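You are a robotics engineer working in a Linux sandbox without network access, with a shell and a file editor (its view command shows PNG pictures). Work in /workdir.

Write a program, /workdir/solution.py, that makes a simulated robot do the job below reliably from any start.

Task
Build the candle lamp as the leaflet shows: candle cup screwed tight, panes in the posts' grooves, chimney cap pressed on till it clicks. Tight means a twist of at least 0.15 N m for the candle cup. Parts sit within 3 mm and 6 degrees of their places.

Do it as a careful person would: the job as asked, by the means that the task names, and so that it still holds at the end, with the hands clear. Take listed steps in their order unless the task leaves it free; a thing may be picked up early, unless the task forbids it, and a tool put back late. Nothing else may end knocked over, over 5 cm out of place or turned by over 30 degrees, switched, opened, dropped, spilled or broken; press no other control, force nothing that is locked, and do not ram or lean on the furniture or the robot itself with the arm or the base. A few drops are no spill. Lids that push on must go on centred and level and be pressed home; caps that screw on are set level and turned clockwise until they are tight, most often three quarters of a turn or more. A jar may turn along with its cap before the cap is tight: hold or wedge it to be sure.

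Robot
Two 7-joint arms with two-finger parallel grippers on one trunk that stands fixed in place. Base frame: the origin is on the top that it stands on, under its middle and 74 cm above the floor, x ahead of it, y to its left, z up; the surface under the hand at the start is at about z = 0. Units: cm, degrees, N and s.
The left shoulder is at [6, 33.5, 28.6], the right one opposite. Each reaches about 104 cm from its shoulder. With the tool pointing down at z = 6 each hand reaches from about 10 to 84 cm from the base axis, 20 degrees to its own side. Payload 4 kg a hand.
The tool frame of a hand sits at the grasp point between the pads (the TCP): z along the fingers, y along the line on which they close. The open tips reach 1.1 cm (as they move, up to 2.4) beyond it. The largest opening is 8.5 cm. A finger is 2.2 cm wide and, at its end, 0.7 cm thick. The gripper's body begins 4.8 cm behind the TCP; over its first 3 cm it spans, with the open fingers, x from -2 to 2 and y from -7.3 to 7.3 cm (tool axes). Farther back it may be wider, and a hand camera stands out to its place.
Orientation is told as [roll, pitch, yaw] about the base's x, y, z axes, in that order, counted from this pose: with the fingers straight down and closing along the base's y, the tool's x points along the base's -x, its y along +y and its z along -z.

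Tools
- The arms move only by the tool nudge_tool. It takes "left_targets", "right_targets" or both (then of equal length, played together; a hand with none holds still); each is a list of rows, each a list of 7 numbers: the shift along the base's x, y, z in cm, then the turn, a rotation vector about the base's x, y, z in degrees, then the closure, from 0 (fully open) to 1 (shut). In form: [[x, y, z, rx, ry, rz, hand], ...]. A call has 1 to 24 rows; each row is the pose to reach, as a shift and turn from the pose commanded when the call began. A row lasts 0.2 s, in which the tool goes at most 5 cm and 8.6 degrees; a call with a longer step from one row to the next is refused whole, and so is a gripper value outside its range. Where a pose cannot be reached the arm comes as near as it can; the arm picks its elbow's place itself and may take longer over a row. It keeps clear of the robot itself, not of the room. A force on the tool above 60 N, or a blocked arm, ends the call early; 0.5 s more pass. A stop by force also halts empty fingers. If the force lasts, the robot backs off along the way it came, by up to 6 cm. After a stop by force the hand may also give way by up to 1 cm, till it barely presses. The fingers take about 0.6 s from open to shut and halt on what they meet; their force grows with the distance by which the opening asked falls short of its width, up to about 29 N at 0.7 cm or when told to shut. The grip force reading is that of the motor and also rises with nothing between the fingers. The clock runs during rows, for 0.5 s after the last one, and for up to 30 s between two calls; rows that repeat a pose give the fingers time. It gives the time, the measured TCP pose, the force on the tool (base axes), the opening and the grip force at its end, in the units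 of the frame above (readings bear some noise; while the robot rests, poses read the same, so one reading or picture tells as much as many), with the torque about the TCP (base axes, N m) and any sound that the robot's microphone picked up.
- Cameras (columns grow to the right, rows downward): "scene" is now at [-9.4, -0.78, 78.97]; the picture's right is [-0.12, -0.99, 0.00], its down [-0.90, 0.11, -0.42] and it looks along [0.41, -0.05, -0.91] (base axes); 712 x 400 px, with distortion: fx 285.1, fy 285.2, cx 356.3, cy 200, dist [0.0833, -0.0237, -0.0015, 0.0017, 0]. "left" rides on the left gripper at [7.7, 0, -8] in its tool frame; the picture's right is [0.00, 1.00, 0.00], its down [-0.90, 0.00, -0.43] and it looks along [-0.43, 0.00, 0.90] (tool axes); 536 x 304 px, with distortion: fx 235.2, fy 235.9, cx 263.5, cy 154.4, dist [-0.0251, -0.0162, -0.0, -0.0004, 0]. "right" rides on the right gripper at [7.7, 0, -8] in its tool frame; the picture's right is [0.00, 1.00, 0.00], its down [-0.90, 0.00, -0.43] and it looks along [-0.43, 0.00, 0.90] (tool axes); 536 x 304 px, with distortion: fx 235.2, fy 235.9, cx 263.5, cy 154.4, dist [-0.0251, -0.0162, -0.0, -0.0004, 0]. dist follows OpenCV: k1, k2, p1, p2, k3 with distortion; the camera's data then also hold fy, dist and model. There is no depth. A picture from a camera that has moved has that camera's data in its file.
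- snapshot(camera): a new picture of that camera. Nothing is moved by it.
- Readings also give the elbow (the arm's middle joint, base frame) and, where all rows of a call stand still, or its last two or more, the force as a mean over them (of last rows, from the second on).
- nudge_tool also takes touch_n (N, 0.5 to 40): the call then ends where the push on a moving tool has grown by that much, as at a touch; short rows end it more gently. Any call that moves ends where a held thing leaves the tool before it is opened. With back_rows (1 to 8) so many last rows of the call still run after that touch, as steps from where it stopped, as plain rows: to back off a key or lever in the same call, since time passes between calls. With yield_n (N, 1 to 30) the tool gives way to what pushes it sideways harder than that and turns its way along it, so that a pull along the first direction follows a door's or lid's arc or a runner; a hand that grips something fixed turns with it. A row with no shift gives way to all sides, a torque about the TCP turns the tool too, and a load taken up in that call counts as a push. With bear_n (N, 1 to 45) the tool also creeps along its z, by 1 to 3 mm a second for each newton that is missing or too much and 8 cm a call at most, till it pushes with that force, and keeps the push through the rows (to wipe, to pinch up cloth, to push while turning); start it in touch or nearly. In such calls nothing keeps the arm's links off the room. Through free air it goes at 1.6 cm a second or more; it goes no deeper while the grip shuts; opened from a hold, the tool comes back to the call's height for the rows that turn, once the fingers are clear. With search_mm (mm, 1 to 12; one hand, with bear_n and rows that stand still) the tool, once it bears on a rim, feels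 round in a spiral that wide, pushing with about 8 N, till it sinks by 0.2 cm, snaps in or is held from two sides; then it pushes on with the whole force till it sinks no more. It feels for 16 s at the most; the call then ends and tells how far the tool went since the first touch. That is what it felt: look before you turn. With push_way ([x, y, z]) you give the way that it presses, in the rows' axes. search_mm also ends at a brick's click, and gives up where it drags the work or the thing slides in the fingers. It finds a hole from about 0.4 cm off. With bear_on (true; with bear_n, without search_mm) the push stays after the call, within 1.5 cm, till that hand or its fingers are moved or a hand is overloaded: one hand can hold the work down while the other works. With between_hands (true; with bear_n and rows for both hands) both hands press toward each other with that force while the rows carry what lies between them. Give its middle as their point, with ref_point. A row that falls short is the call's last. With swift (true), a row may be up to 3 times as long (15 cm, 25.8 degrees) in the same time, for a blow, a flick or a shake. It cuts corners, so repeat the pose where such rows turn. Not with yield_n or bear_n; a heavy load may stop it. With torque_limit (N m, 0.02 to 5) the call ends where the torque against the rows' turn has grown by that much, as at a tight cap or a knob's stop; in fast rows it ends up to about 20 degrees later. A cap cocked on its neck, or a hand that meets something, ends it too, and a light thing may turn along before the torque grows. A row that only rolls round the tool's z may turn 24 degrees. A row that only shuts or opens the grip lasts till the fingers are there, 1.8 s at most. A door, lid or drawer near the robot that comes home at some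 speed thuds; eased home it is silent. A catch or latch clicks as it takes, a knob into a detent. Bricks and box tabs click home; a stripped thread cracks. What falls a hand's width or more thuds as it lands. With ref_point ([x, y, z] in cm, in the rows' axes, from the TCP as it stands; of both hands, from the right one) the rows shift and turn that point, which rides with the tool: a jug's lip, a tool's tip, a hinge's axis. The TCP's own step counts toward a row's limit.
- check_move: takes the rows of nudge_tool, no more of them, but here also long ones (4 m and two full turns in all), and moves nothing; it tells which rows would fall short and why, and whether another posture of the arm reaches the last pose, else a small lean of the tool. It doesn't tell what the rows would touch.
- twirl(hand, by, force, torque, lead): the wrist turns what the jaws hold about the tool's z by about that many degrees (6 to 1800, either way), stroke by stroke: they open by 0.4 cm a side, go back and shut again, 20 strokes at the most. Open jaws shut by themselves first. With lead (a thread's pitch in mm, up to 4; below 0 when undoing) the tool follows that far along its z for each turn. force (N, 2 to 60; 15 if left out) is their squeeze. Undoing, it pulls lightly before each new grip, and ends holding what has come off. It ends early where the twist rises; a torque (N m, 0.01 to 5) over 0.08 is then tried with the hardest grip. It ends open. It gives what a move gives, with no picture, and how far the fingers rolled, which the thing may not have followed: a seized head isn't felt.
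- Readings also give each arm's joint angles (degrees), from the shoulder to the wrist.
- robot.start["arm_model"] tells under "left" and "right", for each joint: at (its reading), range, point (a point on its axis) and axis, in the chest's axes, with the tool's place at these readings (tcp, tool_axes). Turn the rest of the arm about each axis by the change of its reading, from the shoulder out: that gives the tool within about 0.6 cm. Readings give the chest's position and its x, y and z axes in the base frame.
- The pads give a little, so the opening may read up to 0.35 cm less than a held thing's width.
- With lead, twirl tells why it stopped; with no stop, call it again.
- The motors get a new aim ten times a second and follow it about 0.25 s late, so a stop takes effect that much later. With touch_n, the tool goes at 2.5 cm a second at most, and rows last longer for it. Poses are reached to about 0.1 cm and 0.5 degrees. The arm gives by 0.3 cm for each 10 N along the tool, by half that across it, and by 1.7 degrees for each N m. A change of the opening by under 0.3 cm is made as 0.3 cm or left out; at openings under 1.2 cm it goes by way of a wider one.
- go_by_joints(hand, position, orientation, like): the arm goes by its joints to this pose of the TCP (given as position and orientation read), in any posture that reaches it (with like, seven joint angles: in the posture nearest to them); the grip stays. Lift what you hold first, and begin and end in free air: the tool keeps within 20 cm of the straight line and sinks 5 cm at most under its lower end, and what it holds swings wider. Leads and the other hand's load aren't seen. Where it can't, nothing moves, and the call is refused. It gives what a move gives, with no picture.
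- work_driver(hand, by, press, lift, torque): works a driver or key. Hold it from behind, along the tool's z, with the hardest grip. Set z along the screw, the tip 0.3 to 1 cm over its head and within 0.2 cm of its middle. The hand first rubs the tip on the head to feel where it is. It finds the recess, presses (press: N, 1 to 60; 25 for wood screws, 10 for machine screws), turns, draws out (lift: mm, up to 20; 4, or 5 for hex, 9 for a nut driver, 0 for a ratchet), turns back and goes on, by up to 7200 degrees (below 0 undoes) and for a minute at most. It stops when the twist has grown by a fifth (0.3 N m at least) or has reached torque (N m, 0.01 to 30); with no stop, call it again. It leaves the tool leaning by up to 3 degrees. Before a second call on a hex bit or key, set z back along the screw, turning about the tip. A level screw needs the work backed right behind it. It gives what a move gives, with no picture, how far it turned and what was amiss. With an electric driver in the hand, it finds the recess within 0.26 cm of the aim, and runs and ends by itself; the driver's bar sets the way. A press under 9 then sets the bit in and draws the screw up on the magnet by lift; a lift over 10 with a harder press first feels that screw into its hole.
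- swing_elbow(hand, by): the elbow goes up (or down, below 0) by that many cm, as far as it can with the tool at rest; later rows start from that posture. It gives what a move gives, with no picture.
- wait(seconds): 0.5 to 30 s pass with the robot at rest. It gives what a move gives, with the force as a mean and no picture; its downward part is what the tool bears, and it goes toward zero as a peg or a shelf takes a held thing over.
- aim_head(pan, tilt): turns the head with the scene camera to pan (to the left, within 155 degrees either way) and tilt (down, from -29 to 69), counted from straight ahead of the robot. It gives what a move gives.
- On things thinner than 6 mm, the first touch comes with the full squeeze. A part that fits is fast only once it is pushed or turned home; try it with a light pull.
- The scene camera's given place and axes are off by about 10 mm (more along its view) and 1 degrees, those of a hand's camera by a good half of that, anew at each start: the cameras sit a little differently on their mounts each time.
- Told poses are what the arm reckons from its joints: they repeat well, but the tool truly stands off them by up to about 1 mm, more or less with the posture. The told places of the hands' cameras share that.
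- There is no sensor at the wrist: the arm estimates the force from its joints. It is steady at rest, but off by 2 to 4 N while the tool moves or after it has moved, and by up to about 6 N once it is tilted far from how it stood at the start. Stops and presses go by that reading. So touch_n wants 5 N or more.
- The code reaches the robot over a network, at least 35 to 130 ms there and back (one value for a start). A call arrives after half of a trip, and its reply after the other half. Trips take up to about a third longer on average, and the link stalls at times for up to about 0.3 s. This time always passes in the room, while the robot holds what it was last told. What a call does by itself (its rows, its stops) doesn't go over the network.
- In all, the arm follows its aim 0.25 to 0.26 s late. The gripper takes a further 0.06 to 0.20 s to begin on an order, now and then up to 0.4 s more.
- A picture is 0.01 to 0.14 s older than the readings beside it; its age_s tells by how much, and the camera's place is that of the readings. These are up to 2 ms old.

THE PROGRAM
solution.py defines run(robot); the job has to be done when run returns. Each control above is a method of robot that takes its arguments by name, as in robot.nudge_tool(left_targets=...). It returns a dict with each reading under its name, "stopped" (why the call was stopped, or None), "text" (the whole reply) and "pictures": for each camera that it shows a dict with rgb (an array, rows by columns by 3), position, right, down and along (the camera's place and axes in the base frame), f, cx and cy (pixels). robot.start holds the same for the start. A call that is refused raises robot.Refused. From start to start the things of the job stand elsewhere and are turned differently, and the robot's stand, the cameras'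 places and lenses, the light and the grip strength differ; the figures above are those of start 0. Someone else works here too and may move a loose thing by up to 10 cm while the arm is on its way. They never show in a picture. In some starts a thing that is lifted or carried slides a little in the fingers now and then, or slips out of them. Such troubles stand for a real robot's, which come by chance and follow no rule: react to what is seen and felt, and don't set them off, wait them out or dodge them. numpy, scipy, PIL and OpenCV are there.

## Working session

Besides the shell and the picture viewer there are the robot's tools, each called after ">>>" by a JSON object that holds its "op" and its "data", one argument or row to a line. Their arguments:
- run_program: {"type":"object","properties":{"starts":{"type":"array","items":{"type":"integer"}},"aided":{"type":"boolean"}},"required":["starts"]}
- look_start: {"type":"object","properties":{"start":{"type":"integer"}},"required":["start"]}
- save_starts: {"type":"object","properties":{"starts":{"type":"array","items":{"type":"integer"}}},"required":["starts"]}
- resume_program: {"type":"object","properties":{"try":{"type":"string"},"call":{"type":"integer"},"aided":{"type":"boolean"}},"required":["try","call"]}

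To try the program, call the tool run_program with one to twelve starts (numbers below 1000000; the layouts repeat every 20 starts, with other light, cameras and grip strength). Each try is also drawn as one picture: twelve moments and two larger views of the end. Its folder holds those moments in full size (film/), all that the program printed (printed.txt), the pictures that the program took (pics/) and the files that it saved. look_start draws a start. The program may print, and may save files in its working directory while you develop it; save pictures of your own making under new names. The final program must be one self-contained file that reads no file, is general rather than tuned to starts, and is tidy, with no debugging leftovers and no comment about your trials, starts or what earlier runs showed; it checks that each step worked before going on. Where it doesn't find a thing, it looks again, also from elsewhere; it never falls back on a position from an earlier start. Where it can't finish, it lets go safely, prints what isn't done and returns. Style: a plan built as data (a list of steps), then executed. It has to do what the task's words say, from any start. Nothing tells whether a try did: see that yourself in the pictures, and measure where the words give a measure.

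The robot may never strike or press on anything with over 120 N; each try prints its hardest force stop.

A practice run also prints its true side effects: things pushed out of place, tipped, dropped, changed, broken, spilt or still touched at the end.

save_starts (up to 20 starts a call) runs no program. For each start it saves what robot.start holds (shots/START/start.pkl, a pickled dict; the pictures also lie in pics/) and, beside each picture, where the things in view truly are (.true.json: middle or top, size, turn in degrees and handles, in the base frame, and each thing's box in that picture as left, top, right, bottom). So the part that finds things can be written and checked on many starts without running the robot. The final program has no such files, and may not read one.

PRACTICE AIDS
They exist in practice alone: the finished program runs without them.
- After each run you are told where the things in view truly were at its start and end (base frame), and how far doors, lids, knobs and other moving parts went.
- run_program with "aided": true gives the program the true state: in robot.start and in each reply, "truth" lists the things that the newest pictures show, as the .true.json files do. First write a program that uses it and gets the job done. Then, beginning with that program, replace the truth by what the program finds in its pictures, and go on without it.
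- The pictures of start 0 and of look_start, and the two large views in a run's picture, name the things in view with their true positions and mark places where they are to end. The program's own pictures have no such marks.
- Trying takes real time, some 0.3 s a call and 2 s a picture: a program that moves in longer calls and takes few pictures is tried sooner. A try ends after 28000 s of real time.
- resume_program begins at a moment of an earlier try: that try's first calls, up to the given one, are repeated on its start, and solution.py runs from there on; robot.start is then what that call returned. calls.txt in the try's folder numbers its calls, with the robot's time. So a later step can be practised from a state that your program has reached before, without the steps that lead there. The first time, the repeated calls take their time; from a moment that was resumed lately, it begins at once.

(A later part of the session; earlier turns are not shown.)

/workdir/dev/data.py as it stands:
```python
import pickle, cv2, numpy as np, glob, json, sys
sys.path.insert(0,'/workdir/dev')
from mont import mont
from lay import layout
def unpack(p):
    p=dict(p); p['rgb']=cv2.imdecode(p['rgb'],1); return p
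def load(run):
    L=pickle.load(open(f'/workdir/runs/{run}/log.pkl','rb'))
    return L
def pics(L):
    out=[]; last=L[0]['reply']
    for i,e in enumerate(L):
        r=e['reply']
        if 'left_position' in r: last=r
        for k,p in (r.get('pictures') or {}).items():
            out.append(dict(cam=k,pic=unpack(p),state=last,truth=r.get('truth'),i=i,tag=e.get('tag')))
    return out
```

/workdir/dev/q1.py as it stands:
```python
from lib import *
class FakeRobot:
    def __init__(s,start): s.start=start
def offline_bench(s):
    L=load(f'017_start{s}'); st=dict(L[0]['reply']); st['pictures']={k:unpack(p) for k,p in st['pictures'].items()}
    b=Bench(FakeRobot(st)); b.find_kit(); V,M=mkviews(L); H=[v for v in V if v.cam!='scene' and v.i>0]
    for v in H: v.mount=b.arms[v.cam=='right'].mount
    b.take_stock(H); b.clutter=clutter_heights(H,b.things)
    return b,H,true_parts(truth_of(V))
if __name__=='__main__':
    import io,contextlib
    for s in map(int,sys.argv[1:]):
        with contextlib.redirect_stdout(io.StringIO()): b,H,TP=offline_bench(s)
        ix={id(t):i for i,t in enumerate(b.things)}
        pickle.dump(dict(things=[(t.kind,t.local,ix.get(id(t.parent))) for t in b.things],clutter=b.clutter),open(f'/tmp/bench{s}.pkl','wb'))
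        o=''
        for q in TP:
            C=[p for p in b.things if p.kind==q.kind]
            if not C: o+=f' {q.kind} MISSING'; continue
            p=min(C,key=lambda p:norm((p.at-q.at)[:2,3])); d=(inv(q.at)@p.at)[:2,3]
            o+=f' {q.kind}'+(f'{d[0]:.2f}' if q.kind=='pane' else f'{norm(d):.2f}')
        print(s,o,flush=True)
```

```bash
cd /workdir && cat src/b2_view.py src/c_arm.py
```

```text
# ---------------------------------------------------------------- pictures and fitting shapes to them

def finger_shape(opening):
    """Boxes in the tool frame that cover the fingers as the hand's camera sees them."""
    y, tip, hand = opening / 2, tip_length(opening), Shape()
    for s in (-1, 1):
        hand.solid(ring(2.4, 1.5, tip - 3.9, at=(0, s * (y + 0.7))), ring(2.4, 0.9, tip + 0.1, at=(0, s * (y + 0.4))), '')
        hand.solid(ring(4.0, 8.0, -7.5, at=(0, s * 4.2)), ring(3.2, 3.0, tip - 3.6, at=(0, s * (y + 1.4))), '')
    return hand


def tones_of(colours, table):
    """Brightness, redness and yellowness against the table's colour; shade is warmer than full light."""
    ratio = np.log((colours.clip(0) + 6) / (table + 6))
    mix = np.array([[1 / 3, 1, 0], [1 / 3, -1, 1], [1 / 3, 0, -1]]) + np.array([0, 0.06, 0.11]) / 3
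    return (ratio @ mix).astype(np.float32)


class View:
    """A picture with its camera; mount is the part that stands for the error of the camera's told pose."""

    def __init__(self, picture, mount, hand=None):
        self.rgb, self.mount = picture['rgb'], mount
        self.hand = hand                        # the tool's pose and the opening, for a hand's camera
        self.lens = np.array([picture['f'], picture.get('fy', picture['f'])]), np.array([picture['cx'], picture['cy']])
        self.bend = np.array(picture.get('dist', np.zeros(5)), float)
        self.told = np.eye(4)
        axes = np.array([picture['right'], picture['down'], picture['along']], float).T
        self.told[:3, :3], self.told[:3, 3] = Rotation.from_matrix(axes).as_matrix(), picture['position']
        self.fingers = [] if hand is None else [Part('fingers', hand[0], shape=finger_shape(hand[1]))]

    @property
    def at(self):
        return self.told @ self.mount.local

    def pixels(self, points, frame=np.eye(4)):
        """Where points given in that frame show; those behind or far beside the camera fall outside."""
        q = carry(inv(self.at) @ frame, points)
        xy = np.clip(q[..., :2] / np.maximum(q[..., 2:], 1e-3), -1.7, 1.7)
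        x, y = xy[..., 0], xy[..., 1]
        k1, k2, p1, p2, k3 = self.bend
        r = np.minimum(x * x + y * y, 3.0)
        scale = 1 + r * (k1 + r * (k2 + r * k3))
        bent = np.stack([x * scale + 2 * p1 * x * y + p2 * (r + 2 * x * x),
                         y * scale + 2 * p2 * x * y + p1 * (r + 2 * y * y)], -1)
        return bent * self.lens[0] + self.lens[1]

    def inside(self, uv, margin=2):
        return ((uv > margin) & (uv < np.array(self.rgb.shape[1::-1]) - 1 - margin)).all(-1)

    def colours(self, uv, image=None):
        image = self.rgb.astype(np.float32) if image is None else image
        grid = uv.reshape(-1, uv.shape[-2], 2).astype(np.float32)
        out = cv2.remap(image, grid, None, cv2.INTER_CUBIC, borderMode=cv2.BORDER_REPLICATE)
        return out.reshape(uv.shape[:-1] + image.shape[2:])

    def sees(self, points, things):
        """Which of the points are in the picture and not hidden by the fingers or the things."""
        seen = self.inside(self.pixels(points))
        for thing in things + self.fingers:
            index = np.flatnonzero(seen)
            back = inv(thing.at)
            start, eye = carry(back, points[index]), (back @ self.at)[:3, 3]
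            for planes in thing.shape.solids if len(index) else ():
                depth = planes[:, 3] - 0.03 - start @ planes[:, :3].T
                rate = (eye - start) @ planes[:, :3].T
                share = depth / np.where(np.abs(rate) < 1e-9, 1e-9, rate)
                enter = np.where(rate < 0, share, 0).max(1)
                leave = np.where(rate >= 0, share, 1).min(1)
                seen[index[enter < leave]] = False
        return seen

    def covered_by(self, things):
        """The pixels in which these things or the fingers show."""
        mask = np.zeros(self.rgb.shape[:2], np.uint8)
        for thing in things + self.fingers:
            for corners in thing.shape.corners:
                if thing in self.fingers or carry(inv(self.at) @ thing.at, corners)[:, 2].min() > 1:
                    cv2.fillConvexPoly(mask, cv2.convexHull(np.rint(self.pixels(corners, thing.at)).astype(np.int32)), 1)
        return mask > 0

    def from_above(self, image, z, hidden):
        """The image laid on the map at this height, and the cells that it shows."""
        uv = self.pixels(np.stack([MAP_X, MAP_Y, np.full(MAP_X.shape, z)], -1))
        return self.colours(uv, image), self.inside(uv) & (self.colours(uv, hidden.astype(np.float32)) < 0.1)

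    @cached_property
    def tones(self):
        return tones_of(cv2.GaussianBlur(self.rgb.astype(np.float32), (0, 0), 0.7), self.mount.table)

    def visible_edges(self, part, things):
        edges, frame = part.shape.edges, part.at
        sight = unit((inv(frame) @ self.at)[:3, 3] - edges[:, :3])
        front, other = (edges[:, 6:9] * sight).sum(1) > 0, (edges[:, 9:12] * sight).sum(1) > 0
        keep = np.where(edges[:, 12] > 0, front != other, front | other)
        edges = edges[keep & (np.abs((edges[:, 3:6] * sight).sum(1)) < 0.985)]
        return edges[self.sees(carry(frame, edges[:, :3]), things)]

    def steps_near(self, edges, frame, reach):
        """For each edge point: its pixel, its normal, and the offsets and strengths of colour steps along that."""
        uv = self.pixels(edges[:, :3], frame)
        along = unit(self.pixels(edges[:, :3] + 0.01 * edges[:, 3:6], frame) - uv)
        normal = np.c_[along[:, 1], -along[:, 0]]
        offsets = np.arange(-np.ceil(reach) - 2, np.ceil(reach) + 2.1, 0.5)
        line = uv[:, None] + offsets[:, None] * normal[:, None]
        strip = self.colours(np.stack([line + k * along[:, None] for k in (-1, 0, 1)])).mean(0)
        change = (strip[:, 3:] + strip[:, 2:-1] - strip[:, 1:-2] - strip[:, :-3]) / 2
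        size = norm(change)
        left, middle, right = size[:, :-2], size[:, 1:-1], size[:, 2:]
        where = offsets[2:-3] + 0.25 + 0.25 * (left - right) / np.minimum(left - 2 * middle + right, -1e-6)
        contrast = middle / (norm(strip[:, 2:-3] + strip[:, 3:-2]) / 2 + 40)
        wrong_way = change[:, 1:-1].sum(-1) * edges[:, 13:] < 0
        strength = np.clip((contrast - 0.02) / 0.1, 0, 1) * (middle >= left) * (middle > right)
        strength = strength * np.where(wrong_way, 0.1, 1) * self.inside(line[:, 2:-3], 1)
        best = np.argsort(-strength * (1 + contrast), 1)[:, :3 + int(reach) // 2]
        return uv, normal, np.take_along_axis(where, best, 1), np.take_along_axis(strength, best, 1)


def agreement(moves, offsets, strengths, blur):
    """How well each colour step agrees with its edge point, once that has moved so far along its normal."""
    return strengths * np.exp(-0.5 * ((offsets - moves[..., None]) / blur) ** 2)


def fit(views, things, free, search=True, parts=None):
    """Moves the free parts until their edges lie on those in the views, and gives the share that then does.

    free maps a part to how unsure its pose is: along its own x, y and z, and in yaw, pitch and roll.
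    """
    parts = parts or [thing for thing in things if any(thing.rides_on(moved) for moved in free)]
    first = {part: part.local for part in free}
    axes = [(part, k, doubt[k]) for part, doubt in free.items() for k in range(6) if doubt[k]]
    random = np.random.default_rng(0)

    def put(x):
        change = {part: np.zeros(6) for part in free}
        for (part, k, doubt), value in zip(axes, x):
            change[part][k] = doubt * value
        for part in free:
            part.local = first[part] @ pose(*change[part])

    x, share = np.zeros(len(axes)), 0.0
    for spread in (1.0, 0.3, 0, 0) if search else (0, 0):
        groups = [(view, part, view.visible_edges(part, things)) for view in views for part in parts]
        groups = [group for group in groups if len(group[2])]
        if not groups:
            return 0.0
        spots = []
        for nudge in np.vstack([0.01 * np.eye(len(x)), 0 * x]):
            put(x + nudge)
            spots.append(np.vstack([view.pixels(edges[:, :3], part.at) for view, part, edges in groups]))
        rates = (np.array(spots[:-1]) - spots[-1]) / 0.01
        reach = float(np.clip(2.2 * spread * np.percentile(np.sqrt((rates ** 2).sum((0, 2)) / 2), 80), 3, 24))
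        found = [view.steps_near(edges, part.at, reach) for view, part, edges in groups]
        _, normals, offsets, strengths = (np.concatenate(column) for column in zip(*found))
        J = (rates * normals).sum(-1).T
        weight = min(1.0, 60 / len(J))
        tries = np.zeros((1, len(x)))
        if spread:
            tries = random.normal(size=(1200, len(x))) * spread * random.uniform(0.2, 1.3, (1200, 1))
            some = slice(None, None, 1 + len(J) // 250)
            merit = agreement(tries @ J[some].T, offsets[some], strengths[some], max(1.2, reach / 8)).max(-1).mean(-1)
            tries = np.vstack([tries[np.argsort(-merit)[:10]], 0 * x])
        for blur in (1.5, 1.2, 0.9, 0.7, 0.6, 0.6):
            match = agreement(tries @ J.T, offsets, strengths, blur)
            match = weight * match / (match.sum(-1, keepdims=True) + 0.1) / 0.35 ** 2
            stiffness = np.einsum('tn,ni,nj->tij', match.sum(-1), J, J) + np.eye(len(x))
            tries = np.linalg.solve(stiffness, ((match * offsets).sum(-1) @ J - x)[..., None])[..., 0]
        shares = agreement(tries @ J.T, offsets, strengths, 0.7).max(-1).mean(-1)
        best = (shares - 0.004 * ((x + tries) ** 2).sum(1)).argmax()
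        x, share = x + tries[best], shares[best]
        put(x)
    return float(share)

# ---------------------------------------------------------------- the arms

SHOULDER = {'left': np.array([6.0, 33.5, 28.6]), 'right': np.array([6.0, -33.5, 28.6])}
UPPER_ARM, FOREARM, HAND = 42.08, 31.43, 30.95
JOINT_LIMITS = np.array([[-175, 175], [-126, 126], [-175, 175], [2, 145], [-175, 175], [-117, 117], [-175, 175]])
FULL_OPENING = 8.5


def posture(side, T, swivel=8.0):
    """Joint angles, elbow and wrist for tool poses, with the elbow up and swung a little outward."""
    mirror = np.array([1.0, -1.0 if side == 'left' else 1.0, 1.0])
    R = T[..., :3, :3] * mirror[:, None] * mirror
    reach = T[..., :3, 3] * mirror - HAND * R[..., 2] - SHOULDER['right']
    span = norm(reach)[..., None]
    q4 = np.degrees(np.arccos(np.clip((span[..., 0] ** 2 - UPPER_ARM ** 2 - FOREARM ** 2)
                                      / (2 * UPPER_ARM * FOREARM), -1, 1)))
    ahead = reach / span
    up = unit([0, 0, 1.0] - ahead[..., 2:] * ahead)
    along = np.minimum((span ** 2 + UPPER_ARM ** 2 - FOREARM ** 2) / (2 * span), UPPER_ARM)
    swing = np.cos(np.radians(swivel)) * up + np.sin(np.radians(swivel)) * np.cross(ahead, up)
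    elbow = along * ahead + np.sqrt(UPPER_ARM ** 2 - along ** 2) * swing
    q1 = np.degrees(np.arctan2(elbow[..., 1], elbow[..., 0]))
    q2 = np.degrees(np.arccos(np.clip(elbow[..., 2] / UPPER_ARM, -1, 1)))
    backward = np.abs(wrap(q1 - np.degrees(np.arctan2(reach[..., 1], reach[..., 0])))) > 100
    q1, q2 = np.where(backward, wrap(q1 + 180), q1), np.where(backward, -q2, q2)
    upper = pose(yaw=q1, pitch=q2)[..., :3, :3]
    fore = np.einsum('...ij,...i->...j', upper, reach - elbow)
    q3 = -np.degrees(np.arctan2(fore[..., 1], fore[..., 0]))
    W = np.swapaxes(upper @ pose(yaw=-q3, pitch=q4)[..., :3, :3], -1, -2) @ R * [-1, -1, 1]
    q5 = -np.degrees(np.arctan2(W[..., 1, 2], W[..., 0, 2]))
    q6 = np.degrees(np.arccos(np.clip(W[..., 2, 2], -1, 1)))
    q7 = -np.degrees(np.arctan2(W[..., 2, 1], -W[..., 2, 0]))
    return (np.stack([q1, q2, q3, q4, q5, q6, q7], -1),
            (elbow + SHOULDER['right']) * mirror, (reach + SHOULDER['right']) * mirror)


def joint_slack(side, T):
    """How much of a comfortable distance from its limits the tightest joint keeps: 1 is all, below 0 none."""
    q = posture(side, T)[0]
    low = np.array([-165, -115, -165, 14, -125, 12, -166])
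    high = np.array([165, 115, 165, 143.5, 125, 114, 166])
    ease = np.array([20, 15, 20, 16, 40, 20, 25])
    ease_high = np.array([20, 15, 20, 5, 40, 10, 25])
    return np.minimum(np.minimum((q - low) / ease, (high - q) / ease_high).min(-1), 1.0)


def links(side, T):
    """Points along the forearm and the hand for tool poses."""
    _, elbow, wrist = posture(side, T)
    share = np.linspace(0, 1, 5)[:, None]
    elbow, wrist, tcp = elbow[..., None, :], wrist[..., None, :], T[..., None, :3, 3]
    return np.concatenate([elbow + share * (wrist - elbow), wrist + share[1:] * (tcp - wrist)], -2)


def tip_length(opening):
    """How far the finger tips stand beyond the TCP."""
    return -3.27 + np.sqrt(5.712 ** 2 - (opening / 2 - 0.49) ** 2)


def between(A, B, step=4.8, turn=8.3, yaw_laps=0):
    """Poses from A (left out) to B in even steps; yaw_laps adds whole turns about the vertical."""
    a, b = unpose(A @ DOWN), unpose(B @ DOWN)
    change = np.r_[b[:3] - a[:3], wrap(b[3:] - a[3:]) + [360 * yaw_laps, 0, 0]]
    count = max(1, int(np.ceil(max(norm(change[:3]) / step, norm(change[3:]) / turn) - 1e-6)))
    return list(pose(*(a + np.arange(1, count + 1)[:, None] / count * change).T) @ DOWN)


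class Arm:
    """One arm: its readings, the pose last commanded, and what it holds."""

    def __init__(self, robot, side):
        self.robot, self.side = robot, side
        self.mount = Part('mount', np.eye(4))   # how its camera's true pose differs from the told one
        self.held = None                        # the part in the fingers
        self.sounds = []
        self.read(robot.start)
        self.aim = self.at.copy()
        self.opening = self.width

    def read(self, reply):
        roll, pitch, yaw = reply[self.side + '_orientation']
        self.at = pose(*reply[self.side + '_position'], yaw, pitch, roll) @ DOWN
        self.width = reply[self.side + '_grip_width']
        self.force = np.array(reply[self.side + '_contact_force'], float)
        self.joints = np.array(reply[self.side + '_joint angles'], float)
        self.elbow = np.array(reply[self.side + '_elbow'], float)
        if reply.get('heard'):
            self.sounds.append(str(reply['heard']))

    def play(self, poses, **options):
        """Runs through the poses, one a row. Gives None, or 'touch', 'short' or 'stop' if it ended early."""
        poses = list(poses)
        closure = float(np.clip(1 - self.opening / FULL_OPENING, 0, 1))
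        while poses:
            rows, turned, last = [], 0.0, self.aim
            for T in poses[:24]:
                turned += norm(turn_between(last, T))
                if turned > 175:
                    break
                rows.append([*map(float, np.r_[T[:3, 3] - self.aim[:3, 3], turn_between(self.aim, T)]), closure])
                last = T
            reply = self.robot.nudge_tool(**{self.side + '_targets': rows}, **options)
            self.read(reply)
            if reply['stopped'] and "on the row's line" in reply['stopped']:
                way = last[:3, 3] - self.aim[:3, 3]
                got = (self.at[:3, 3] - self.aim[:3, 3]) @ way / max(way @ way, 1e-9)
                self.aim = shifted(self.aim, *(got * way))
                return 'touch'
            if reply['stopped'] or any('out of reach' in key for key in reply):
                self.aim = self.at.copy()
                return 'stop' if reply['stopped'] else 'short'
            self.aim, poses = last, poses[len(rows):]
        return None

    def move(self, T, step=4.8, settle=0, **options):
        return self.play(between(self.aim, T, step) + [T] * settle, **options)

    def rise(self, dz, step=4.8, **options):
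        return self.move(shifted(self.aim, dz=dz), step, **options)

    def grip(self, opening):
        self.opening = opening
        return self.play([self.aim])

    def raise_elbow(self):
        """Turning the hand swings the elbow aside; this puts it back up."""
        sunk = posture(self.side, self.aim)[1][2] - self.elbow[2]
        if sunk > 2.5:
            self.read(self.robot.swing_elbow(hand=self.side, by=float(sunk)))

    def look(self):
        picture = self.robot.snapshot(camera=self.side)['pictures'][self.side]
        return View(picture, self.mount, (self.at, self.width))

    def jump(self, T):
        """Goes by the joints, which also gives the arm its usual posture."""
        x, y, z, yaw, pitch, roll = map(float, unpose(T @ DOWN))
        try:
            reply = self.robot.go_by_joints(hand=self.side, position=[x, y, z], orientation=[roll, pitch, yaw],
                                            like=[float(q) for q in posture(self.side, T)[0]])
        except self.robot.Refused:
            return False
        self.read(reply)
        arrived = not reply['stopped'] and norm(self.at[:3, 3] - T[:3, 3]) < 0.4
        self.aim = T.copy() if arrived else self.at.copy()
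        return arrived
```

```bash
cd /workdir && cat src/d_space.py src/f_bench.py src/g_choose.py
```

```text
# ---------------------------------------------------------------- free space and travel

CELL = 0.5
TALLEST = 26.5      # the height of the leaflets
MAP_X, MAP_Y = np.meshgrid(np.arange(-25, 75, CELL), np.arange(-100, 100, CELL), indexing='ij')


def body_heights():
    """The robot's own mast and arm columns as a height map."""
    heights = np.zeros(MAP_X.shape)
    heights[np.hypot(MAP_X - 1, MAP_Y) < 6.5] = 12
    heights[(MAP_X < 9) & (MAP_X > -12) & (np.abs(MAP_Y) < 3.5)] = 14
    pole = (MAP_X < 4) & (MAP_X > -12) & (np.abs(MAP_Y) < 2.5)
    heights[pole] = 14 + 5 * (4 - MAP_X[pole])
    for shoulder in SHOULDER.values():
        heights[np.hypot(MAP_X - shoulder[0], MAP_Y - shoulder[1]) < 5.2] = 36
    return heights


def heights_of(things):
    heights = np.zeros(MAP_X.shape)
    for thing in things:
        for corners in thing.shape.corners:
            points = carry(thing.at, corners)
            cells = np.rint((points[:, 1::-1] - [MAP_Y[0, 0], MAP_X[0, 0]]) / CELL * 16).astype(np.int32)
            outline = cv2.fillConvexPoly(np.zeros(MAP_X.shape, np.uint8), cv2.convexHull(cells), 1, shift=4)
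            heights = np.maximum(heights, outline * points[:, 2].max())
    return heights


def hand_balls(opening):
    """Balls (x, y, z, radius) in the tool frame that cover fingers, gripper, camera and wrist."""
    y, tip = opening / 2, tip_length(opening)
    pivot = np.array([0, 5.2 + 0.08 * opening, -6.6 - 0.2 * opening, 1.6])
    knuckle = np.array([0, y + 2.1, tip - 5.5, 1.4])
    half = [(x, y + 0.35, tip - 0.4, 0.4) for x in (-0.7, 0, 0.7)]
    half += [(x, y + 0.68, tip - back, 0.7) for x in (-0.45, 0.45) for back in (1.3, 2.4, 3.6)]
    half += [knuckle, (knuckle + pivot) / 2, pivot, (0, 1.6, -6.8, 2), (0, 2.2, -8.5, 2.1),
             (7.9, 1.2, -9.9, 1.9), (6.2, 2.5, -15.2, 2)]
    middle = [(-4.3, 0, -9.6, 1.9), (5.3, 0, -11.5, 1), (0, 0, -12, 4.2), (0, 0, -16, 4), (0, 0, -20, 4),
              (0, 0, -25, 4.6), (0, 0, -31, 5)]
    return np.vstack([half, np.array(half) * [1, -1, 1, 1], middle])


class Space:
    """Distances to what stands on the table, from a map of its heights."""

    def __init__(self, heights):
        heights = np.ceil(np.minimum(heights, 60) * 2) / 2
        heights = np.where(heights > 22, np.ceil(heights / 3) * 3, heights)
        self.levels = np.unique(heights[heights > 0])
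        self.gaps = np.stack([cv2.distanceTransform((heights < level).astype(np.uint8), cv2.DIST_L2, 5)
                              for level in self.levels], -1) * CELL - CELL / 2

    def clearance(self, T, balls, table=True):
        """The smallest gap between the balls, riding with each tool pose, and the table or anything on it."""
        points = carry(T, balls[:, :3])
        i = np.clip(np.rint((points[..., 0] - MAP_X[0, 0]) / CELL).astype(int), 0, MAP_X.shape[0] - 1)
        j = np.clip(np.rint((points[..., 1] - MAP_Y[0, 0]) / CELL).astype(int), 0, MAP_X.shape[1] - 1)
        beside, above = self.gaps[i, j], (points[..., 2:] - self.levels).astype(np.float32)
        gap = np.where(beside > 0, np.hypot(beside, np.maximum(above, 0)), np.maximum(above, -1)).min(-1)
        gap = np.where(table | (balls[:, 3] > 1), np.minimum(gap, points[..., 2]), gap)
        return (gap - balls[:, 3]).min(-1)


def routes(start, goal, height, side):
    """Ways from start to goal that rise to this height, cross over and come down."""
    up = shifted(start, dz=max(0.0, height - start[2, 3]))
    over = shifted(goal, dz=max(0.0, height - goal[2, 3]))
    first = between(start, up) + [up] if up[2, 3] > start[2, 3] + 0.5 else []
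    last = [over] + between(over, goal) if over[2, 3] > goal[2, 3] + 0.5 else []
    up, over = (up if first else start), (over if last else goal)
    chord = (over - up)[:2, 3]
    across = unit(np.array([-chord[1], chord[0]]))
    for laps in (0, -1, 1):
        for bulge in (0, 7, -7, 15, -15) if norm(chord) > 12 else (0,):
            middle = np.array(between(up, over, 4.8 / (1 + 3.2 * abs(bulge) / max(norm(chord), 1)), yaw_laps=laps))
            share = np.arange(1, len(middle) + 1) / len(middle)
            middle[:, :2, 3] += bulge * np.sin(np.pi * share)[:, None] * across
            yield np.array(first + list(middle) + last), len(first), len(first) + len(middle)


def best_route(arm, goal, space, balls):
    """The shortest of the ways that keep clear of everything and within the joints' limits, and its fault."""
    best = (np.inf, None)
    ends = min(space.clearance(np.array([arm.aim, goal]), balls).min(), 2.0)
    lowest = min(arm.aim[2, 3], goal[2, 3])
    for height in np.arange(lowest, max(arm.aim[2, 3], goal[2, 3], 42) + 1, 3.0):
        for path, begin, end in routes(arm.aim, goal, height, arm.side):
            if len(path) * 0.02 > best[0]:
                continue
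            rolls = np.r_[arm.joints[6], posture(arm.side, path)[0][:, 6]]
            slack = joint_slack(arm.side, path).min() - (np.abs(np.diff(rolls)).max() > 120) * 5
            gaps = space.clearance(path, balls)
            wanted = np.full(len(path), ends - 0.1)
            wanted[begin:end - 1] = 2.5
            fault = max(0.0, (wanted - gaps).max()) + 3 * max(0.0, -slack)
            cost = fault + len(path) * 0.02
            if cost < best[0]:
                best = (cost, path, gaps.min(), slack)
    return best[1:]


def make_room(other, arm, path, space):
    """Moves the other arm to its own side if this path comes near it."""
    busy = links(arm.side, path[::2]).reshape(-1, 3)

    def distance(T):
        return norm(links(other.side, T)[..., None, :] - busy).min((-1, -2))

    if distance(other.aim) > 22:
        return
    outward = 1 if other.side == 'left' else -1
    bearing = outward * np.arange(10, 131, 15.0)
    x, y, _ = SHOULDER[other.side]
    spots = pose(x + 30 * np.cos(np.radians(bearing)), y + 30 * np.sin(np.radians(bearing)), 38, bearing + 180) @ DOWN
    merit = np.minimum(distance(spots), 30) - 0.02 * np.abs(bearing)
    if merit.max() > distance(other.aim) + 2:
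        travel(other, spots[merit.argmax()], space)


def travel(arm, goal, space, other=None):
    """Takes the tool, and what it holds, to the goal through free air."""
    balls = hand_balls(max(arm.opening, arm.width))
    if arm.held:
        shape = arm.held.shape
        points = np.vstack([shape.edges[::5, :3]] + [corners[::1 + len(corners) // 16] for corners in shape.corners])
        balls = np.vstack([balls, np.c_[carry(inv(arm.at) @ arm.held.at, points), np.full(len(points), 0.1)]])
    path, _, slack = best_route(arm, goal, space, balls)
    if other is not None:
        make_room(other, arm, path, space)
    if slack > -0.3:
        ended = arm.play(list(path) + [goal])
        if ended is None:
            return arm.raise_elbow()
        if ended == 'stop':
            raise Trouble('the %s arm was stopped on its way' % arm.side)
    height = 27 - min(0.0, (carry(arm.aim, balls[:, :3])[:, 2] - arm.aim[2, 3]).min())
    arm.rise(max(0.0, height - arm.aim[2, 3]))
    for above in (height, height - 4, height - 8):
        if arm.jump(shifted(goal, dz=max(0.0, above - goal[2, 3]))) and arm.move(goal, settle=1) is None:
            return
    raise Trouble('the %s arm cannot get there' % arm.side)



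# ---------------------------------------------------------------- what is known of the table

SURVEY_HEIGHT = 31.5
ROSETTE = [(0, 0, -110), (0, 0, 0), (0, 0, 110)]        # ahead, to the arm's own side, roll of the hand
AROUND = [(-11, 13, 100), (-8, 30, 0), (12, 24, -100), (14, 4, -20)]
FARTHER = [(18, 14, 110), (-20, 2, 0), (-22, 20, -90), (4, 36, 90), (20, 30, 0), (0, 14, -110)]


class Bench:
    """The arms, the parts as last seen, and the heights of everything else."""

    def __init__(self, robot):
        self.robot = robot
        self.arms = [Arm(robot, side) for side in SHOULDER]
        self.things = []
        self.clutter = np.full(MAP_X.shape, TALLEST)
        self.middle = np.array([29.0, 0.0])

    def all_of(self, kind):
        return [thing for thing in self.things if thing.kind == kind]

    @property
    def foot(self):
        return self.all_of('foot')[0]

    def space(self, without=()):
        standing = [thing for thing in self.things
                    if thing not in without and not any(thing.rides_on(arm) for arm in self.arms)]
        return Space(np.max([self.clutter, body_heights(), heights_of(standing)], 0))

    def go(self, arm, goal):
        travel(arm, goal, self.space(), next(other for other in self.arms if other is not arm))

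    def tour(self, arm, middle, spots):
        """Pictures from high above, taken at these spots around a point."""
        outward, shoulder, views = 1 if arm.side == 'left' else -1, SHOULDER[arm.side][:2], []
        for ahead, aside, roll in spots:
            way = middle + [ahead, outward * aside] - shoulder
            if norm(way) < 72 or (ahead, aside) == (0, 0):
                x, y = shoulder + unit(way) * np.clip(norm(way), 20, 58)
                bearing = np.degrees(np.arctan2(way[1], way[0]))
                arm.opening = arm.opening if arm.held else 0.0
                self.go(arm, pose(min(x, 50), y, SURVEY_HEIGHT, bearing + 180 + outward * roll) @ DOWN)
                views.append(arm.look())
        return views

    def region(self):
        return (MAP_X > -2) & (MAP_X < 60) & (np.abs(MAP_Y - self.middle[1]) < 48)

    def find_kit(self):
        """Takes the foot, as the head sees it, for the middle of the kit; failing that, the point between the hands."""
        view = View(self.robot.start['pictures']['scene'], Part('mount', np.eye(4)))
        measure_table([view])
        feet = find([view], 'foot', [], (MAP_X > 0) & (MAP_X < 56), 1.0)
        self.middle[1] = feet[0].at[1, 3] if feet else np.mean([arm.at[1, 3] for arm in self.arms])

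    def survey(self):
        """Finds every part, how the cameras sit, and what else is in the way."""
        self.find_kit()
        views = []
        for spots in (ROSETTE + AROUND, FARTHER):
            for arm in self.arms:
                views += self.tour(arm, self.middle, spots)
            self.take_stock(views)
            missing = [kind for kind in LOOKS if not self.all_of(kind)]
            if not missing:
                self.clutter = clutter_heights(views, self.things)
                return
        raise Trouble('cannot find the ' + ', '.join(missing))

    def take_stock(self, views):
        measure_table(views)
        things = []
        for kind in ('foot', 'frame'):
            things += [Part(kind, where) for where, _ in candidates(views, kind, things, self.region(), 1)]
        calibrate(views, things)
        cameras = {arm.mount: [0.6] * 6 for arm in self.arms}
        fit(views, things, cameras | {plate: on_table(plate.kind, 0.3) for plate in things}, search=False)
        things = []
        for kind in LOOKS:
            things += find(views, kind, things, self.region())
        self.things = things
        turn_posts(views, things, self.all_of('post'))
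        for part in self.all_of('post'):
            fit(views, things, {part: [0.05, 0.05, 0, 1, 0, 0]}, search=False)
        firm = [thing for thing in things if thing.kind in ('foot', 'frame', 'post rack')]
        fit(views, things, cameras | {thing: on_table(thing.kind, 0.3) for thing in firm}, search=False)
        for part in self.all_of('pane'):
            fit(views, things, {part: [0.06, 0.05, 0, 0.5, 0, 1.5]}, search=False)

    def find_again(self, part):
        """Looks for a part that is not where it was: around its old place first, then all over the kit."""
        print('  looking again for',part.kind) #DEV
        group = [thing for thing in self.things if thing.rides_on(part)]
        others = [thing for thing in self.things if thing not in group]
        old = part.at[:2, 3]
        nearer = sorted(self.arms, key=lambda arm: abs(norm(old - SHOULDER[arm.side][:2]) - 40) + 100 * bool(arm.held))
        views = []
        for arm, middle, spots in [(nearer[0], old, ROSETTE)] + [(arm, self.middle, ROSETTE + AROUND)
                                                                 for arm in nearer if not arm.held]:
            views += self.tour(arm, middle, spots)
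            if relocate(views, part, others, group, self.region()):
                return
        raise Trouble('cannot find the %s again' % part.kind)


# ---------------------------------------------------------------- choosing arm and grasp

@dataclass
class Handling:
    """How one kind of part is gripped and put in."""
    width: float            # across the fingers
    height: float           # of the pinch above the part's bottom
    depth: float            # from the pinch to the finger tips
    spots: list             # x, y and yaw of the pinch on the part
    turns: list             # the turns about its seat in which the part fits
    entry: float            # how far above its seat it can first be blocked
    peek: tuple             # from there, the tool's step aside and up for a look at the seat
    room: float = 2.4       # by how much the fingers open wider than the part


ANY = list(range(0, 360, 20))
QUARTERS = [0, 90, 180, 270]
ROUND = [(0, 0, yaw) for yaw in ANY]
BARS = [(x, y, yaw + back) for x, y, yaw in [(0, 4.15, 0), (0, -4.15, 0), (4.15, 0, 90), (-4.15, 0, 90)]
        for back in (0, 180)]
HANDLING = {
    'dish': Handling(4.4, 0.85, 0.7, ROUND, ANY, 1.3, (0, 3)),
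    'cup': Handling(2.7, 2.3, 1.0, ROUND, ANY, 0.8, (0, 3)),
    'candle': Handling(2.0, 3.9, 1.4, ROUND, ANY, 1.3, (0, 2)),
    'post': Handling(1.8, 10.8, 1.9, [(0, 0, yaw) for yaw in QUARTERS], [0], 1.1, (0, 1)),
    'pane': Handling(0.3, 10.2, 1.4, [(0, 0, 0), (0, 0, 180)], [0, 180], 12.6, (0, 0.6), 2.2),
    'frame': Handling(3.1, 0.85, 0.7, BARS, QUARTERS, 1.1, (-10, 2), 1.8),
    'roof': Handling(3.0, 5.7, 1.2, ROUND, QUARTERS, 0.8, (12, 1.5)),
    'cap': Handling(4.38, 1.25, 0.9, ROUND, ANY, 1.0, (0, 4)),
}
LEANS = [0, -8, 8, -16, 16, -24, 24, -32, 32, -40]
BACK = pose(z=-8)           # from a grasp to the pose from which the part is looked at


def grasps(kind, lean):
    """The tool's poses in the part's frame; the finger tips stay clear of what the part stands on."""
    how, slant = HANDLING[kind], np.radians(abs(lean))
    edge = min(0.6, abs(lean) / 40) if how.height < 2 else 0.0
    depth = min(how.depth, (how.height - 0.15 - (1.1 - edge) * np.sin(slant)) / np.cos(slant))
    x, y, yaw = np.array(how.spots, float).T
    return pose(x, y, how.height, yaw, lean) @ DOWN @ pose(np.sign(lean) * edge, 0, depth - tip_length(how.width))


def peek_pose(kind, seat, tool):
    """Where the tool looks at the seat from; it steps aside if the part would hide the seat."""
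    aside, up = HANDLING[kind].peek
    toward_part = np.sign((inv(tool) @ seat)[..., 1, 3] + 0.5)
    return shifted(tool @ pose(y=abs(aside) * toward_part), dz=HANDLING[kind].entry + up)


def strain(arm, space, opening, poses):
    """How bad it is for the arm to be in all of these poses, one after the other."""
    poses = np.array(poses)
    slack = joint_slack(arm.side, poses).min(0)
    gap = space.clearance(poses, hand_balls(opening), table=False).min(0)
    return (1 - slack) + 30 * (slack < 0) + 1.5 * (1.5 - gap).clip(0) + 10 * (0.2 - gap).clip(0)


def strokes(arm, space, tool, centre):
    """The longest range of turns about the upright through centre that the tool can make, from high to low."""
    turns = np.arange(-360, 361, 10)
    poses = pose(*centre, 0, turns) @ pose(*-centre) @ tool
    rolls = posture(arm.side, poses)[0][:, 6]
    good = (joint_slack(arm.side, poses) > 0.15) & (space.clearance(poses, hand_balls(3.8), table=False) > 0.8)
    good[1:] &= np.abs(np.diff(rolls)) < 90
    runs = np.split(turns, np.flatnonzero(~good))
    longest = max(runs, key=len)[1:]
    return (longest[-1], longest[0]) if len(longest) else (0, 0)


@dataclass
class Choice:
    cost: float
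    arm: Arm = None
    grasp: np.ndarray = None        # the tool in the part's frame
    turn: np.ndarray = None         # the part in its seat's frame


def choose(bench, part, seat, space):
    """The arm, grasp and turn with which the part is best taken from where it is to this seat."""
    how, best = HANDLING[part.kind], Choice(np.inf)
    turns = pose(yaw=np.array(how.turns, float))
    for lean in LEANS:
        if abs(lean) / 10 > best.cost:
            break
        tools = grasps(part.kind, lean)
        picks, puts = part.at @ tools, seat @ turns[:, None] @ tools
        for arm in bench.arms:
            cost = abs(lean) / 10 + strain(arm, space, how.width + how.room, [picks, picks @ BACK, shifted(picks, dz=4)])
            cost = cost + strain(arm, space, how.width + 1.2,
                                 [puts, puts @ BACK, peek_pose(part.kind, seat, puts), shifted(puts, dz=how.entry + 1)])
            turn, grasp = np.unravel_index(cost.argmin(), cost.shape)
            if cost.min() < best.cost:
                best = Choice(cost.min(), arm, tools[grasp], turns[turn])
    return best
```

```bash
cd /workdir && cat src/h_skills.py dev/rec.py dev/lib.py dev/q2.py
```

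```text
# ---------------------------------------------------------------- taking and placing

class Retry(Exception):
    """The part or the lamp was not as expected; the step starts over."""


def root_of(part):
    return root_of(part.parent) if isinstance(part.parent, Part) else part


def tone_share(view, part, things):
    """How much of the part's picture has its own tones."""
    names = LOOKS[part.kind][0] + ['rack', 'wood'] * (part.kind == 'foot')
    mask = view.covered_by([part]) & ~view.covered_by([])
    return float(likeness(view.tones, names)[mask].mean()) if mask.any() else 0.0


def still_there(bench, view, part, doubt=0.35):
    """Refines the pose of a part that stands on the table. False if the view does not show it there."""
    old = part.local
    share = fit([view], bench.things, {part: on_table(part.kind, doubt)})
    tones = tone_share(view, part, bench.things)
    print('   sight', part.kind, round(share,2), round(tones,2), unpose(inv(old)@part.local)[[0,1,3]]) #DEV
    if share < 0.3 or tones < 0.25:
        part.local = old
        return False
    return True


def take(bench, part, choice):
    """Looks at the part from close by, grips it and lifts it free."""
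    arm, how, root = choice.arm, HANDLING[part.kind], root_of(part)
    arm.opening = how.width + how.room
    bench.go(arm, part.at @ choice.grasp @ BACK)
    view = arm.look()
    if not still_there(bench, view, root):
        arm.rise(6)
        bench.find_again(root)
        raise Retry
    if part.kind == 'post':
        fit([view], bench.things, {part: [0.05, 0.05, 0, 1, 0, 0]}, search=False)
    tool = part.at @ choice.grasp
    arm.move(tool, step=1.0, settle=1, touch_n=12)
    if norm(arm.at[:3, 3] - tool[:3, 3]) < 0.3:
        arm.grip(0.0)
    print('   grip', arm.width, unpose(inv(tool)@arm.at)) #DEV
    if abs(arm.width - how.width) > 0.25 + 0.03 * how.width * (how.width > 1):
        arm.grip(how.width + how.room)
        arm.move(tool @ BACK)
        raise Retry
    pinch = Part('pinch', np.eye(4), arm)
    part.hand_to(pinch)
    part.local = pose(y=inv(choice.grasp)[1, 3] - part.local[1, 3]) @ part.local
    arm.held = part
    arm.rise(3.0, step=1.0)


def check_grip(bench, arm, view):
    """Measures how the part sits in the fingers."""
    part = arm.held
    old = part.parent.local #DEV
    share = fit([view], bench.things, {part.parent: [0.12, 0.03, 0.12, 0.6, 1.0, 0.3]})
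    print('   in hand', part.kind, round(share,2), unpose(inv(old)@part.parent.local)) #DEV


def feel_in(arm, tool, how, pokes):
    """Lowers the held part at, and then around, the tool pose that should seat it. True once it is down."""
    grid = np.stack(np.meshgrid(*[np.arange(-0.5, 0.51, 0.02)] * 2), -1).reshape(-1, 2)
    chance = (1 + (norm(grid) / 0.12) ** 2) ** -2
    catch = how.entry - (1.45 if how.entry > 5 else 0.35)
    for _ in range(pokes):
        caught = cv2.GaussianBlur(chance.reshape(51, 51), (0, 0), 2.5)
        dx, dy = grid[caught.argmax()]
        over = shifted(tool, dx, dy, how.entry + 0.35)
        arm.play(between(arm.aim, shifted(arm.aim, dz=max(0.0, over[2, 3] - arm.aim[2, 3]))) + [over] * 0)
        arm.move(over, step=2.5, settle=1)
        heights = np.r_[np.arange(how.entry + 0.1, catch - 0.3, -0.25), np.arange(catch - 0.5, 0.6, -0.7), 0.45, 0.2, -0.05, -0.3]
        heights = np.minimum.accumulate(heights)
        arm.play([shifted(tool, dx, dy, dz) for dz in heights], touch_n=9)
        print('   poke', np.array([dx,dy]), (arm.at-tool)[:3,3], arm.force) #DEV
        if arm.at[2, 3] - tool[2, 3] < catch:
            for push in (14, 20):
                if arm.at[2, 3] - tool[2, 3] > 0.2:
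                    arm.move(shifted(tool, dx, dy, -0.5), step=0.4, touch_n=push)
                    print('   push', (arm.at-tool)[:3,3], arm.force) #DEV
            return arm.at[2, 3] - tool[2, 3] < 0.3
        chance *= 1 - 0.9 * np.exp(-(norm(grid - (arm.at - tool)[:2, 3]) / 0.075) ** 4)
    return False


def put(bench, step, choice):
    """Carries the held part over its seat and feels it in."""
    arm, part, how = choice.arm, choice.arm.held, HANDLING[step.kind]
    base = bench.all_of(step.base)[0]

    def aim():
        seat = base.at @ step.seat
        return seat, seat @ choice.turn @ inv(inv(arm.at) @ part.at)

    for pokes in (3, 6, 12):
        bench.go(arm, peek_pose(step.kind, *aim()))
        view = arm.look()
        if not still_there(bench, view, bench.foot):
            bench.find_again(bench.foot)
            continue
        if step.base in ('frame', 'roof'):
            old = base.local #DEV
            fit([view], bench.things, {base: [0.06, 0.06, 0, 0.5, 0, 0]}, search=False)
            print('   base', unpose(inv(old)@base.local)) #DEV
        check_grip(bench, arm, view)
        if step.press(arm, aim()[1], how, pokes):
            return
        arm.move(shifted(arm.aim, dz=aim()[1][2, 3] + how.entry + 0.5 - arm.aim[2, 3]), step=1.5)
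    raise Trouble('it does not go in')


def let_go(bench, step, choice):
    """Opens the fingers, draws back, and checks that the part sits in its place."""
    arm, part = choice.arm, choice.arm.held
    base = bench.all_of(step.base)[0]
    arm.grip(HANDLING[step.kind].width + 1.2)
    arm.held, part.parent, part.local = None, base, step.seat @ choice.turn
    arm.move(arm.aim @ BACK, step=2.5)
    view = arm.look()
    fit([view], bench.things, {bench.foot: on_table('foot', 0.2)})
    seat = part.local
    share = fit([view], bench.things, {part: [0.15, 0.15, 0.15, 1.5 * (step.kind in ('post', 'frame', 'roof')), 1.5, 1.5]})
    off = unpose(inv(seat) @ part.local)
    print('   placed', round(share,2), off) #DEV
    part.local = seat @ pose(off[0], off[1], 0, off[3]) if step.kind in ('frame', 'roof') else seat


def screw_in(arm, tool, how, pokes):
    return feel_in(arm, tool, how, pokes)


def screw_tight(bench, arm):
    """Turns the cup clockwise in strokes, bearing down so that the foot stays put, until it twice resists."""
    cup = arm.held
    centre, tool = bench.foot.at[:2, 3], shifted(arm.aim, dz=arm.at[2, 3] - arm.aim[2, 3])
    high, low = strokes(arm, bench.space([cup]), tool, centre)
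    spare = max(0, high - low - 170) / 2
    high, low = high - spare, low + spare

    def sweep(first, last, dz=0.0):
        turns = np.linspace(first, last, 1 + max(1, int(np.ceil(abs(last - first) / 8.3))))[1:]
        return pose(*centre, dz, turns) @ pose(*-centre) @ tool

    angle, total, resisted = 0.0, 0.0, 0
    while resisted < 2:
        if total > 2200 or high - low < 25:
            raise Trouble('the cup does not get tight')
        arm.grip(3.7)
        arm.play(sweep(angle, high))
        arm.raise_elbow()
        arm.grip(0.0)
        ended = arm.play(sweep(high, low, -0.45), torque_limit=0.3)
        angle = high + wrap(unpose(arm.aim @ inv(tool))[3] - high + 90) - 90
        total += high - angle
        resisted = 0 if ended != 'stop' else resisted + 1 if high - angle < 40 else 1
        print('   stroke', high, round(angle), ended, round(total), arm.force, arm.width, (arm.at-tool)[2,3].round(2)) #DEV


def snap_on(arm, tool, how, pokes):
    """Presses the cap over the chimney."""
    arm.move(shifted(tool, dz=how.entry + 0.35), step=2.5, settle=1)
    for push in (8, 12, 16, 20, 25, 30):
        arm.move(shifted(tool, dz=-0.9), step=0.25, touch_n=push)
        print('   cap', push, (arm.at-tool)[:3,3], arm.force, arm.sounds) #DEV
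        if 'snap' in ''.join(arm.sounds):
            return True
    return False


# ---------------------------------------------------------------- the plan

@dataclass
class Step:
    words: str
    kind: str                   # of the part
    base: str                   # the kind of part that it goes on
    seat: np.ndarray            # its place on that
    press: object = feel_in     # how it is brought home
    finish: object = None       # what is then done before letting go


PLAN = [
    Step('drip dish over the stud', 'dish', 'foot', pose(z=2.0)),
    Step('candle cup screwed tight', 'cup', 'foot', pose(z=2.5), finish=screw_tight),
    Step('candle in the cup', 'candle', 'cup', pose(z=1.5)),
    *[Step('post %d in the foot' % (n + 1), 'post', 'foot', pose(*CORNERS[n], 0.9, 90 * n)) for n in range(4)],
    *[Step('pane %d in the grooves' % (n + 1), 'pane', 'foot', pose(yaw=90 * n) @ pose(0, -4.1, 2.0)) for n in range(4)],
    Step('top frame on the posts', 'frame', 'foot', pose(z=13.5)),
    Step('roof on the frame', 'roof', 'frame', pose(z=0.4)),
    Step('chimney cap clicked on', 'cap', 'roof', pose(z=5.6), press=snap_on),
]


def allot(bench, steps):
    """The part and the choice of grasp for the first of these steps, such that the like steps after it stay easy."""
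    like = [step for step in steps if step.kind == steps[0].kind]
    loose = [part for part in bench.all_of(steps[0].kind) if not part.rides_on(bench.foot)]
    base = bench.all_of(steps[0].base)[0]
    spaces = [bench.space([part]) for part in loose]
    choices = [[choose(bench, part, base.at @ step.seat, space) for part, space in zip(loose, spaces)] for step in like]
    column = linear_sum_assignment([[choice.cost for choice in row] for row in choices])[1][0]
    return loose[column], choices[0][column]


def do_step(bench, steps):
    step = steps[0]
    for _ in range(5):
        part, choice = allot(bench, steps)
        print(step.words, choice.arm.side, round(choice.cost,1), unpose(part.at@choice.grasp@DOWN), bench.robot.last['t']) #DEV
        bench.robot.tag = step.words #DEV
        try:
            take(bench, part, choice)
            put(bench, step, choice)
            if step.finish:
                step.finish(bench, choice.arm)
            return let_go(bench, step, choice)
        except Retry:
            pass
    raise Trouble('it failed again and again')


def run(robot):
    robot = Recorder(robot) #DEV
    bench = Bench(robot)
    done = 0
    try:
        bench.survey()
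        for done in range(len(PLAN)):
            do_step(bench, PLAN[done:])
        print('The lamp is built.')
    except Trouble as trouble:
        print('Stopped: %s. Not done: %s.' % (trouble, '; '.join(step.words for step in PLAN[done:])))
    finally: robot.save() #DEV

# ---- development only
import pickle, time, sys
np.set_printoptions(precision=2, suppress=True, linewidth=220)
class Recorder:
    def __init__(s, robot):
        s._r = robot; s.start = robot.start; s.Refused = robot.Refused; s.log = []; s.last = dict(robot.start); s.tag = ''; s.truth = robot.start.get('truth')
        s.log.append(dict(kind='start', reply=s._pack(robot.start)))
    def _pack(s, rep):
        rep = dict(rep)
        if rep.get('pictures'):
            rep['pictures'] = {k: dict(v, rgb=cv2.imencode('.png', v['rgb'])[1]) for k, v in rep['pictures'].items()}
        rep.pop('text', None); rep.pop('arm_model', None)
        return rep
    def __getattr__(s, name):
        f = getattr(s._r, name)
        def call(**kw):
            rep = f(**kw)
            if name != 'snapshot' and name != 'check_move': s.last = rep
            if rep.get('truth'): s.truth = rep['truth']
            s.log.append(dict(kind=name, args=kw, reply=s._pack(rep), tag=s.tag, t=s.last.get('t')))
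            for k in rep:
                if 'out of reach' in k: print('   [short]', len(s.log) - 1, k[:5], rep[k])
            if rep.get('stopped') and "row's line" not in rep['stopped']: print('   [stop]', len(s.log) - 1, rep['stopped'])
            if rep.get('heard'): print('   [heard]', len(s.log) - 1, rep['heard'])
            if name == 'go_by_joints': print('   [jump]', len(s.log) - 1, kw['hand'], np.array(kw['position']))
            return rep
        return call
    def save(s): pickle.dump(s.log, open('log.pkl', 'wb'))
_OUT = open('out.txt', 'w'); _print = print
def print(*a, **k): _print(*a, **k, file=_OUT, flush=True)
import sys,time; sys.path.insert(0,'/workdir/dev')
from data import *
import glob as _g
for _f in sorted(_g.glob('/workdir/src/*.py')): exec(compile(open(_f).read(),_f,'exec'))
np.set_printoptions(precision=2,suppress=True,linewidth=220)
def tool_of(st,side):
    r,p,y=st[side+'_orientation']; return pose(*st[side+'_position'],y,p,r)@DOWN
def mkviews(L):
    M={k:Part('mount',np.eye(4)) for k in ('left','right','scene')}; V=[]
    for p in pics(L):
        c=p['cam']; v=View(p['pic'],M[c],None if c=='scene' else (tool_of(p['state'],c),p['state'][c+'_grip_width'])); v.cam=c; v.i=p['i']; v.truth=p['truth']; v.tag=p['tag']; V.append(v)
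    return V,M
NAMES={'lamp foot':'foot','drip dish':'dish','lamp candle':'candle','grooved post':'post','amber pane':'pane','lamp top frame':'frame','lamp roof':'roof','candle cup':'cup','chimney cap':'cap'}
def truth_of(V):
    T=[]
    for v in V:
        for t in v.truth or []:
            if t['name'] in NAMES and not any(u['name']==t['name'] and norm(np.array(u['centre'])-t['centre'])<.5 for u in T): T.append(t)
    return T
def true_parts(T):
    return [Part(NAMES[t['name']],pose(t['centre'][0],t['centre'][1],t['foot_top_z'][0],t['yaw'])) for t in T]
def draw(v,parts,things=None,scale=3,pad=12,box=None,gamma=.75):
    things=things or parts
    U=[v.pixels(v.visible_edges(p,things)[:,:3],p.at) for p in parts]; uv=np.vstack(U)
    if box is None:
        if not len(uv): return np.zeros((10,10,3),np.uint8)
        lo=np.maximum(uv.min(0)-pad,0).astype(int); hi=(uv.max(0)+pad).astype(int)
    else: lo,hi=np.array(box[:2]),np.array(box[2:])
    im=cv2.resize(np.ascontiguousarray(v.rgb[lo[1]:hi[1],lo[0]:hi[0]]),None,fx=scale,fy=scale,interpolation=cv2.INTER_CUBIC)
    im=(255*(im/255.)**gamma).astype(np.uint8)
    for p in uv: cv2.circle(im,tuple(((p-lo+.5)*scale*16-8).astype(int)),13,(0,255,255),-1,cv2.LINE_AA,4)
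    return im
from q1 import *
def cached(s):
    d=pickle.load(open(f'/tmp/bench{s}.pkl','rb')); L=load(f'017_start{s}'); b=Bench(FakeRobot(L[0]['reply']))
    b.things=[Part(k,l) for k,l,_ in d['things']]
    for t,(_,_,p) in zip(b.things,d['things']): t.parent=None if p is None else b.things[p]
    b.clutter=d['clutter']; return b
if __name__=='__main__':
  for s in map(int,sys.argv[1:]):
    b=cached(s); o=f'{s:2d}'; t=time.time()
    for i,st in enumerate(PLAN):
        part,c=allot(b,PLAN[i:]); base=b.all_of(st.base)[0]
        o+=f" {st.kind[:4]}:{c.arm.side[0]}{unpose(c.grasp@DOWN)[4]:+.0f}/{c.cost:.1f}"
        part.parent,part.local=base,st.seat@c.turn
        if st.kind=='cup': o+=str(tuple(map(int,strokes(c.arm,b.space([part]),part.at@c.grasp,part.at[:2,3]))))
    print(o,f'{time.time()-t:.0f}s',flush=True)
```

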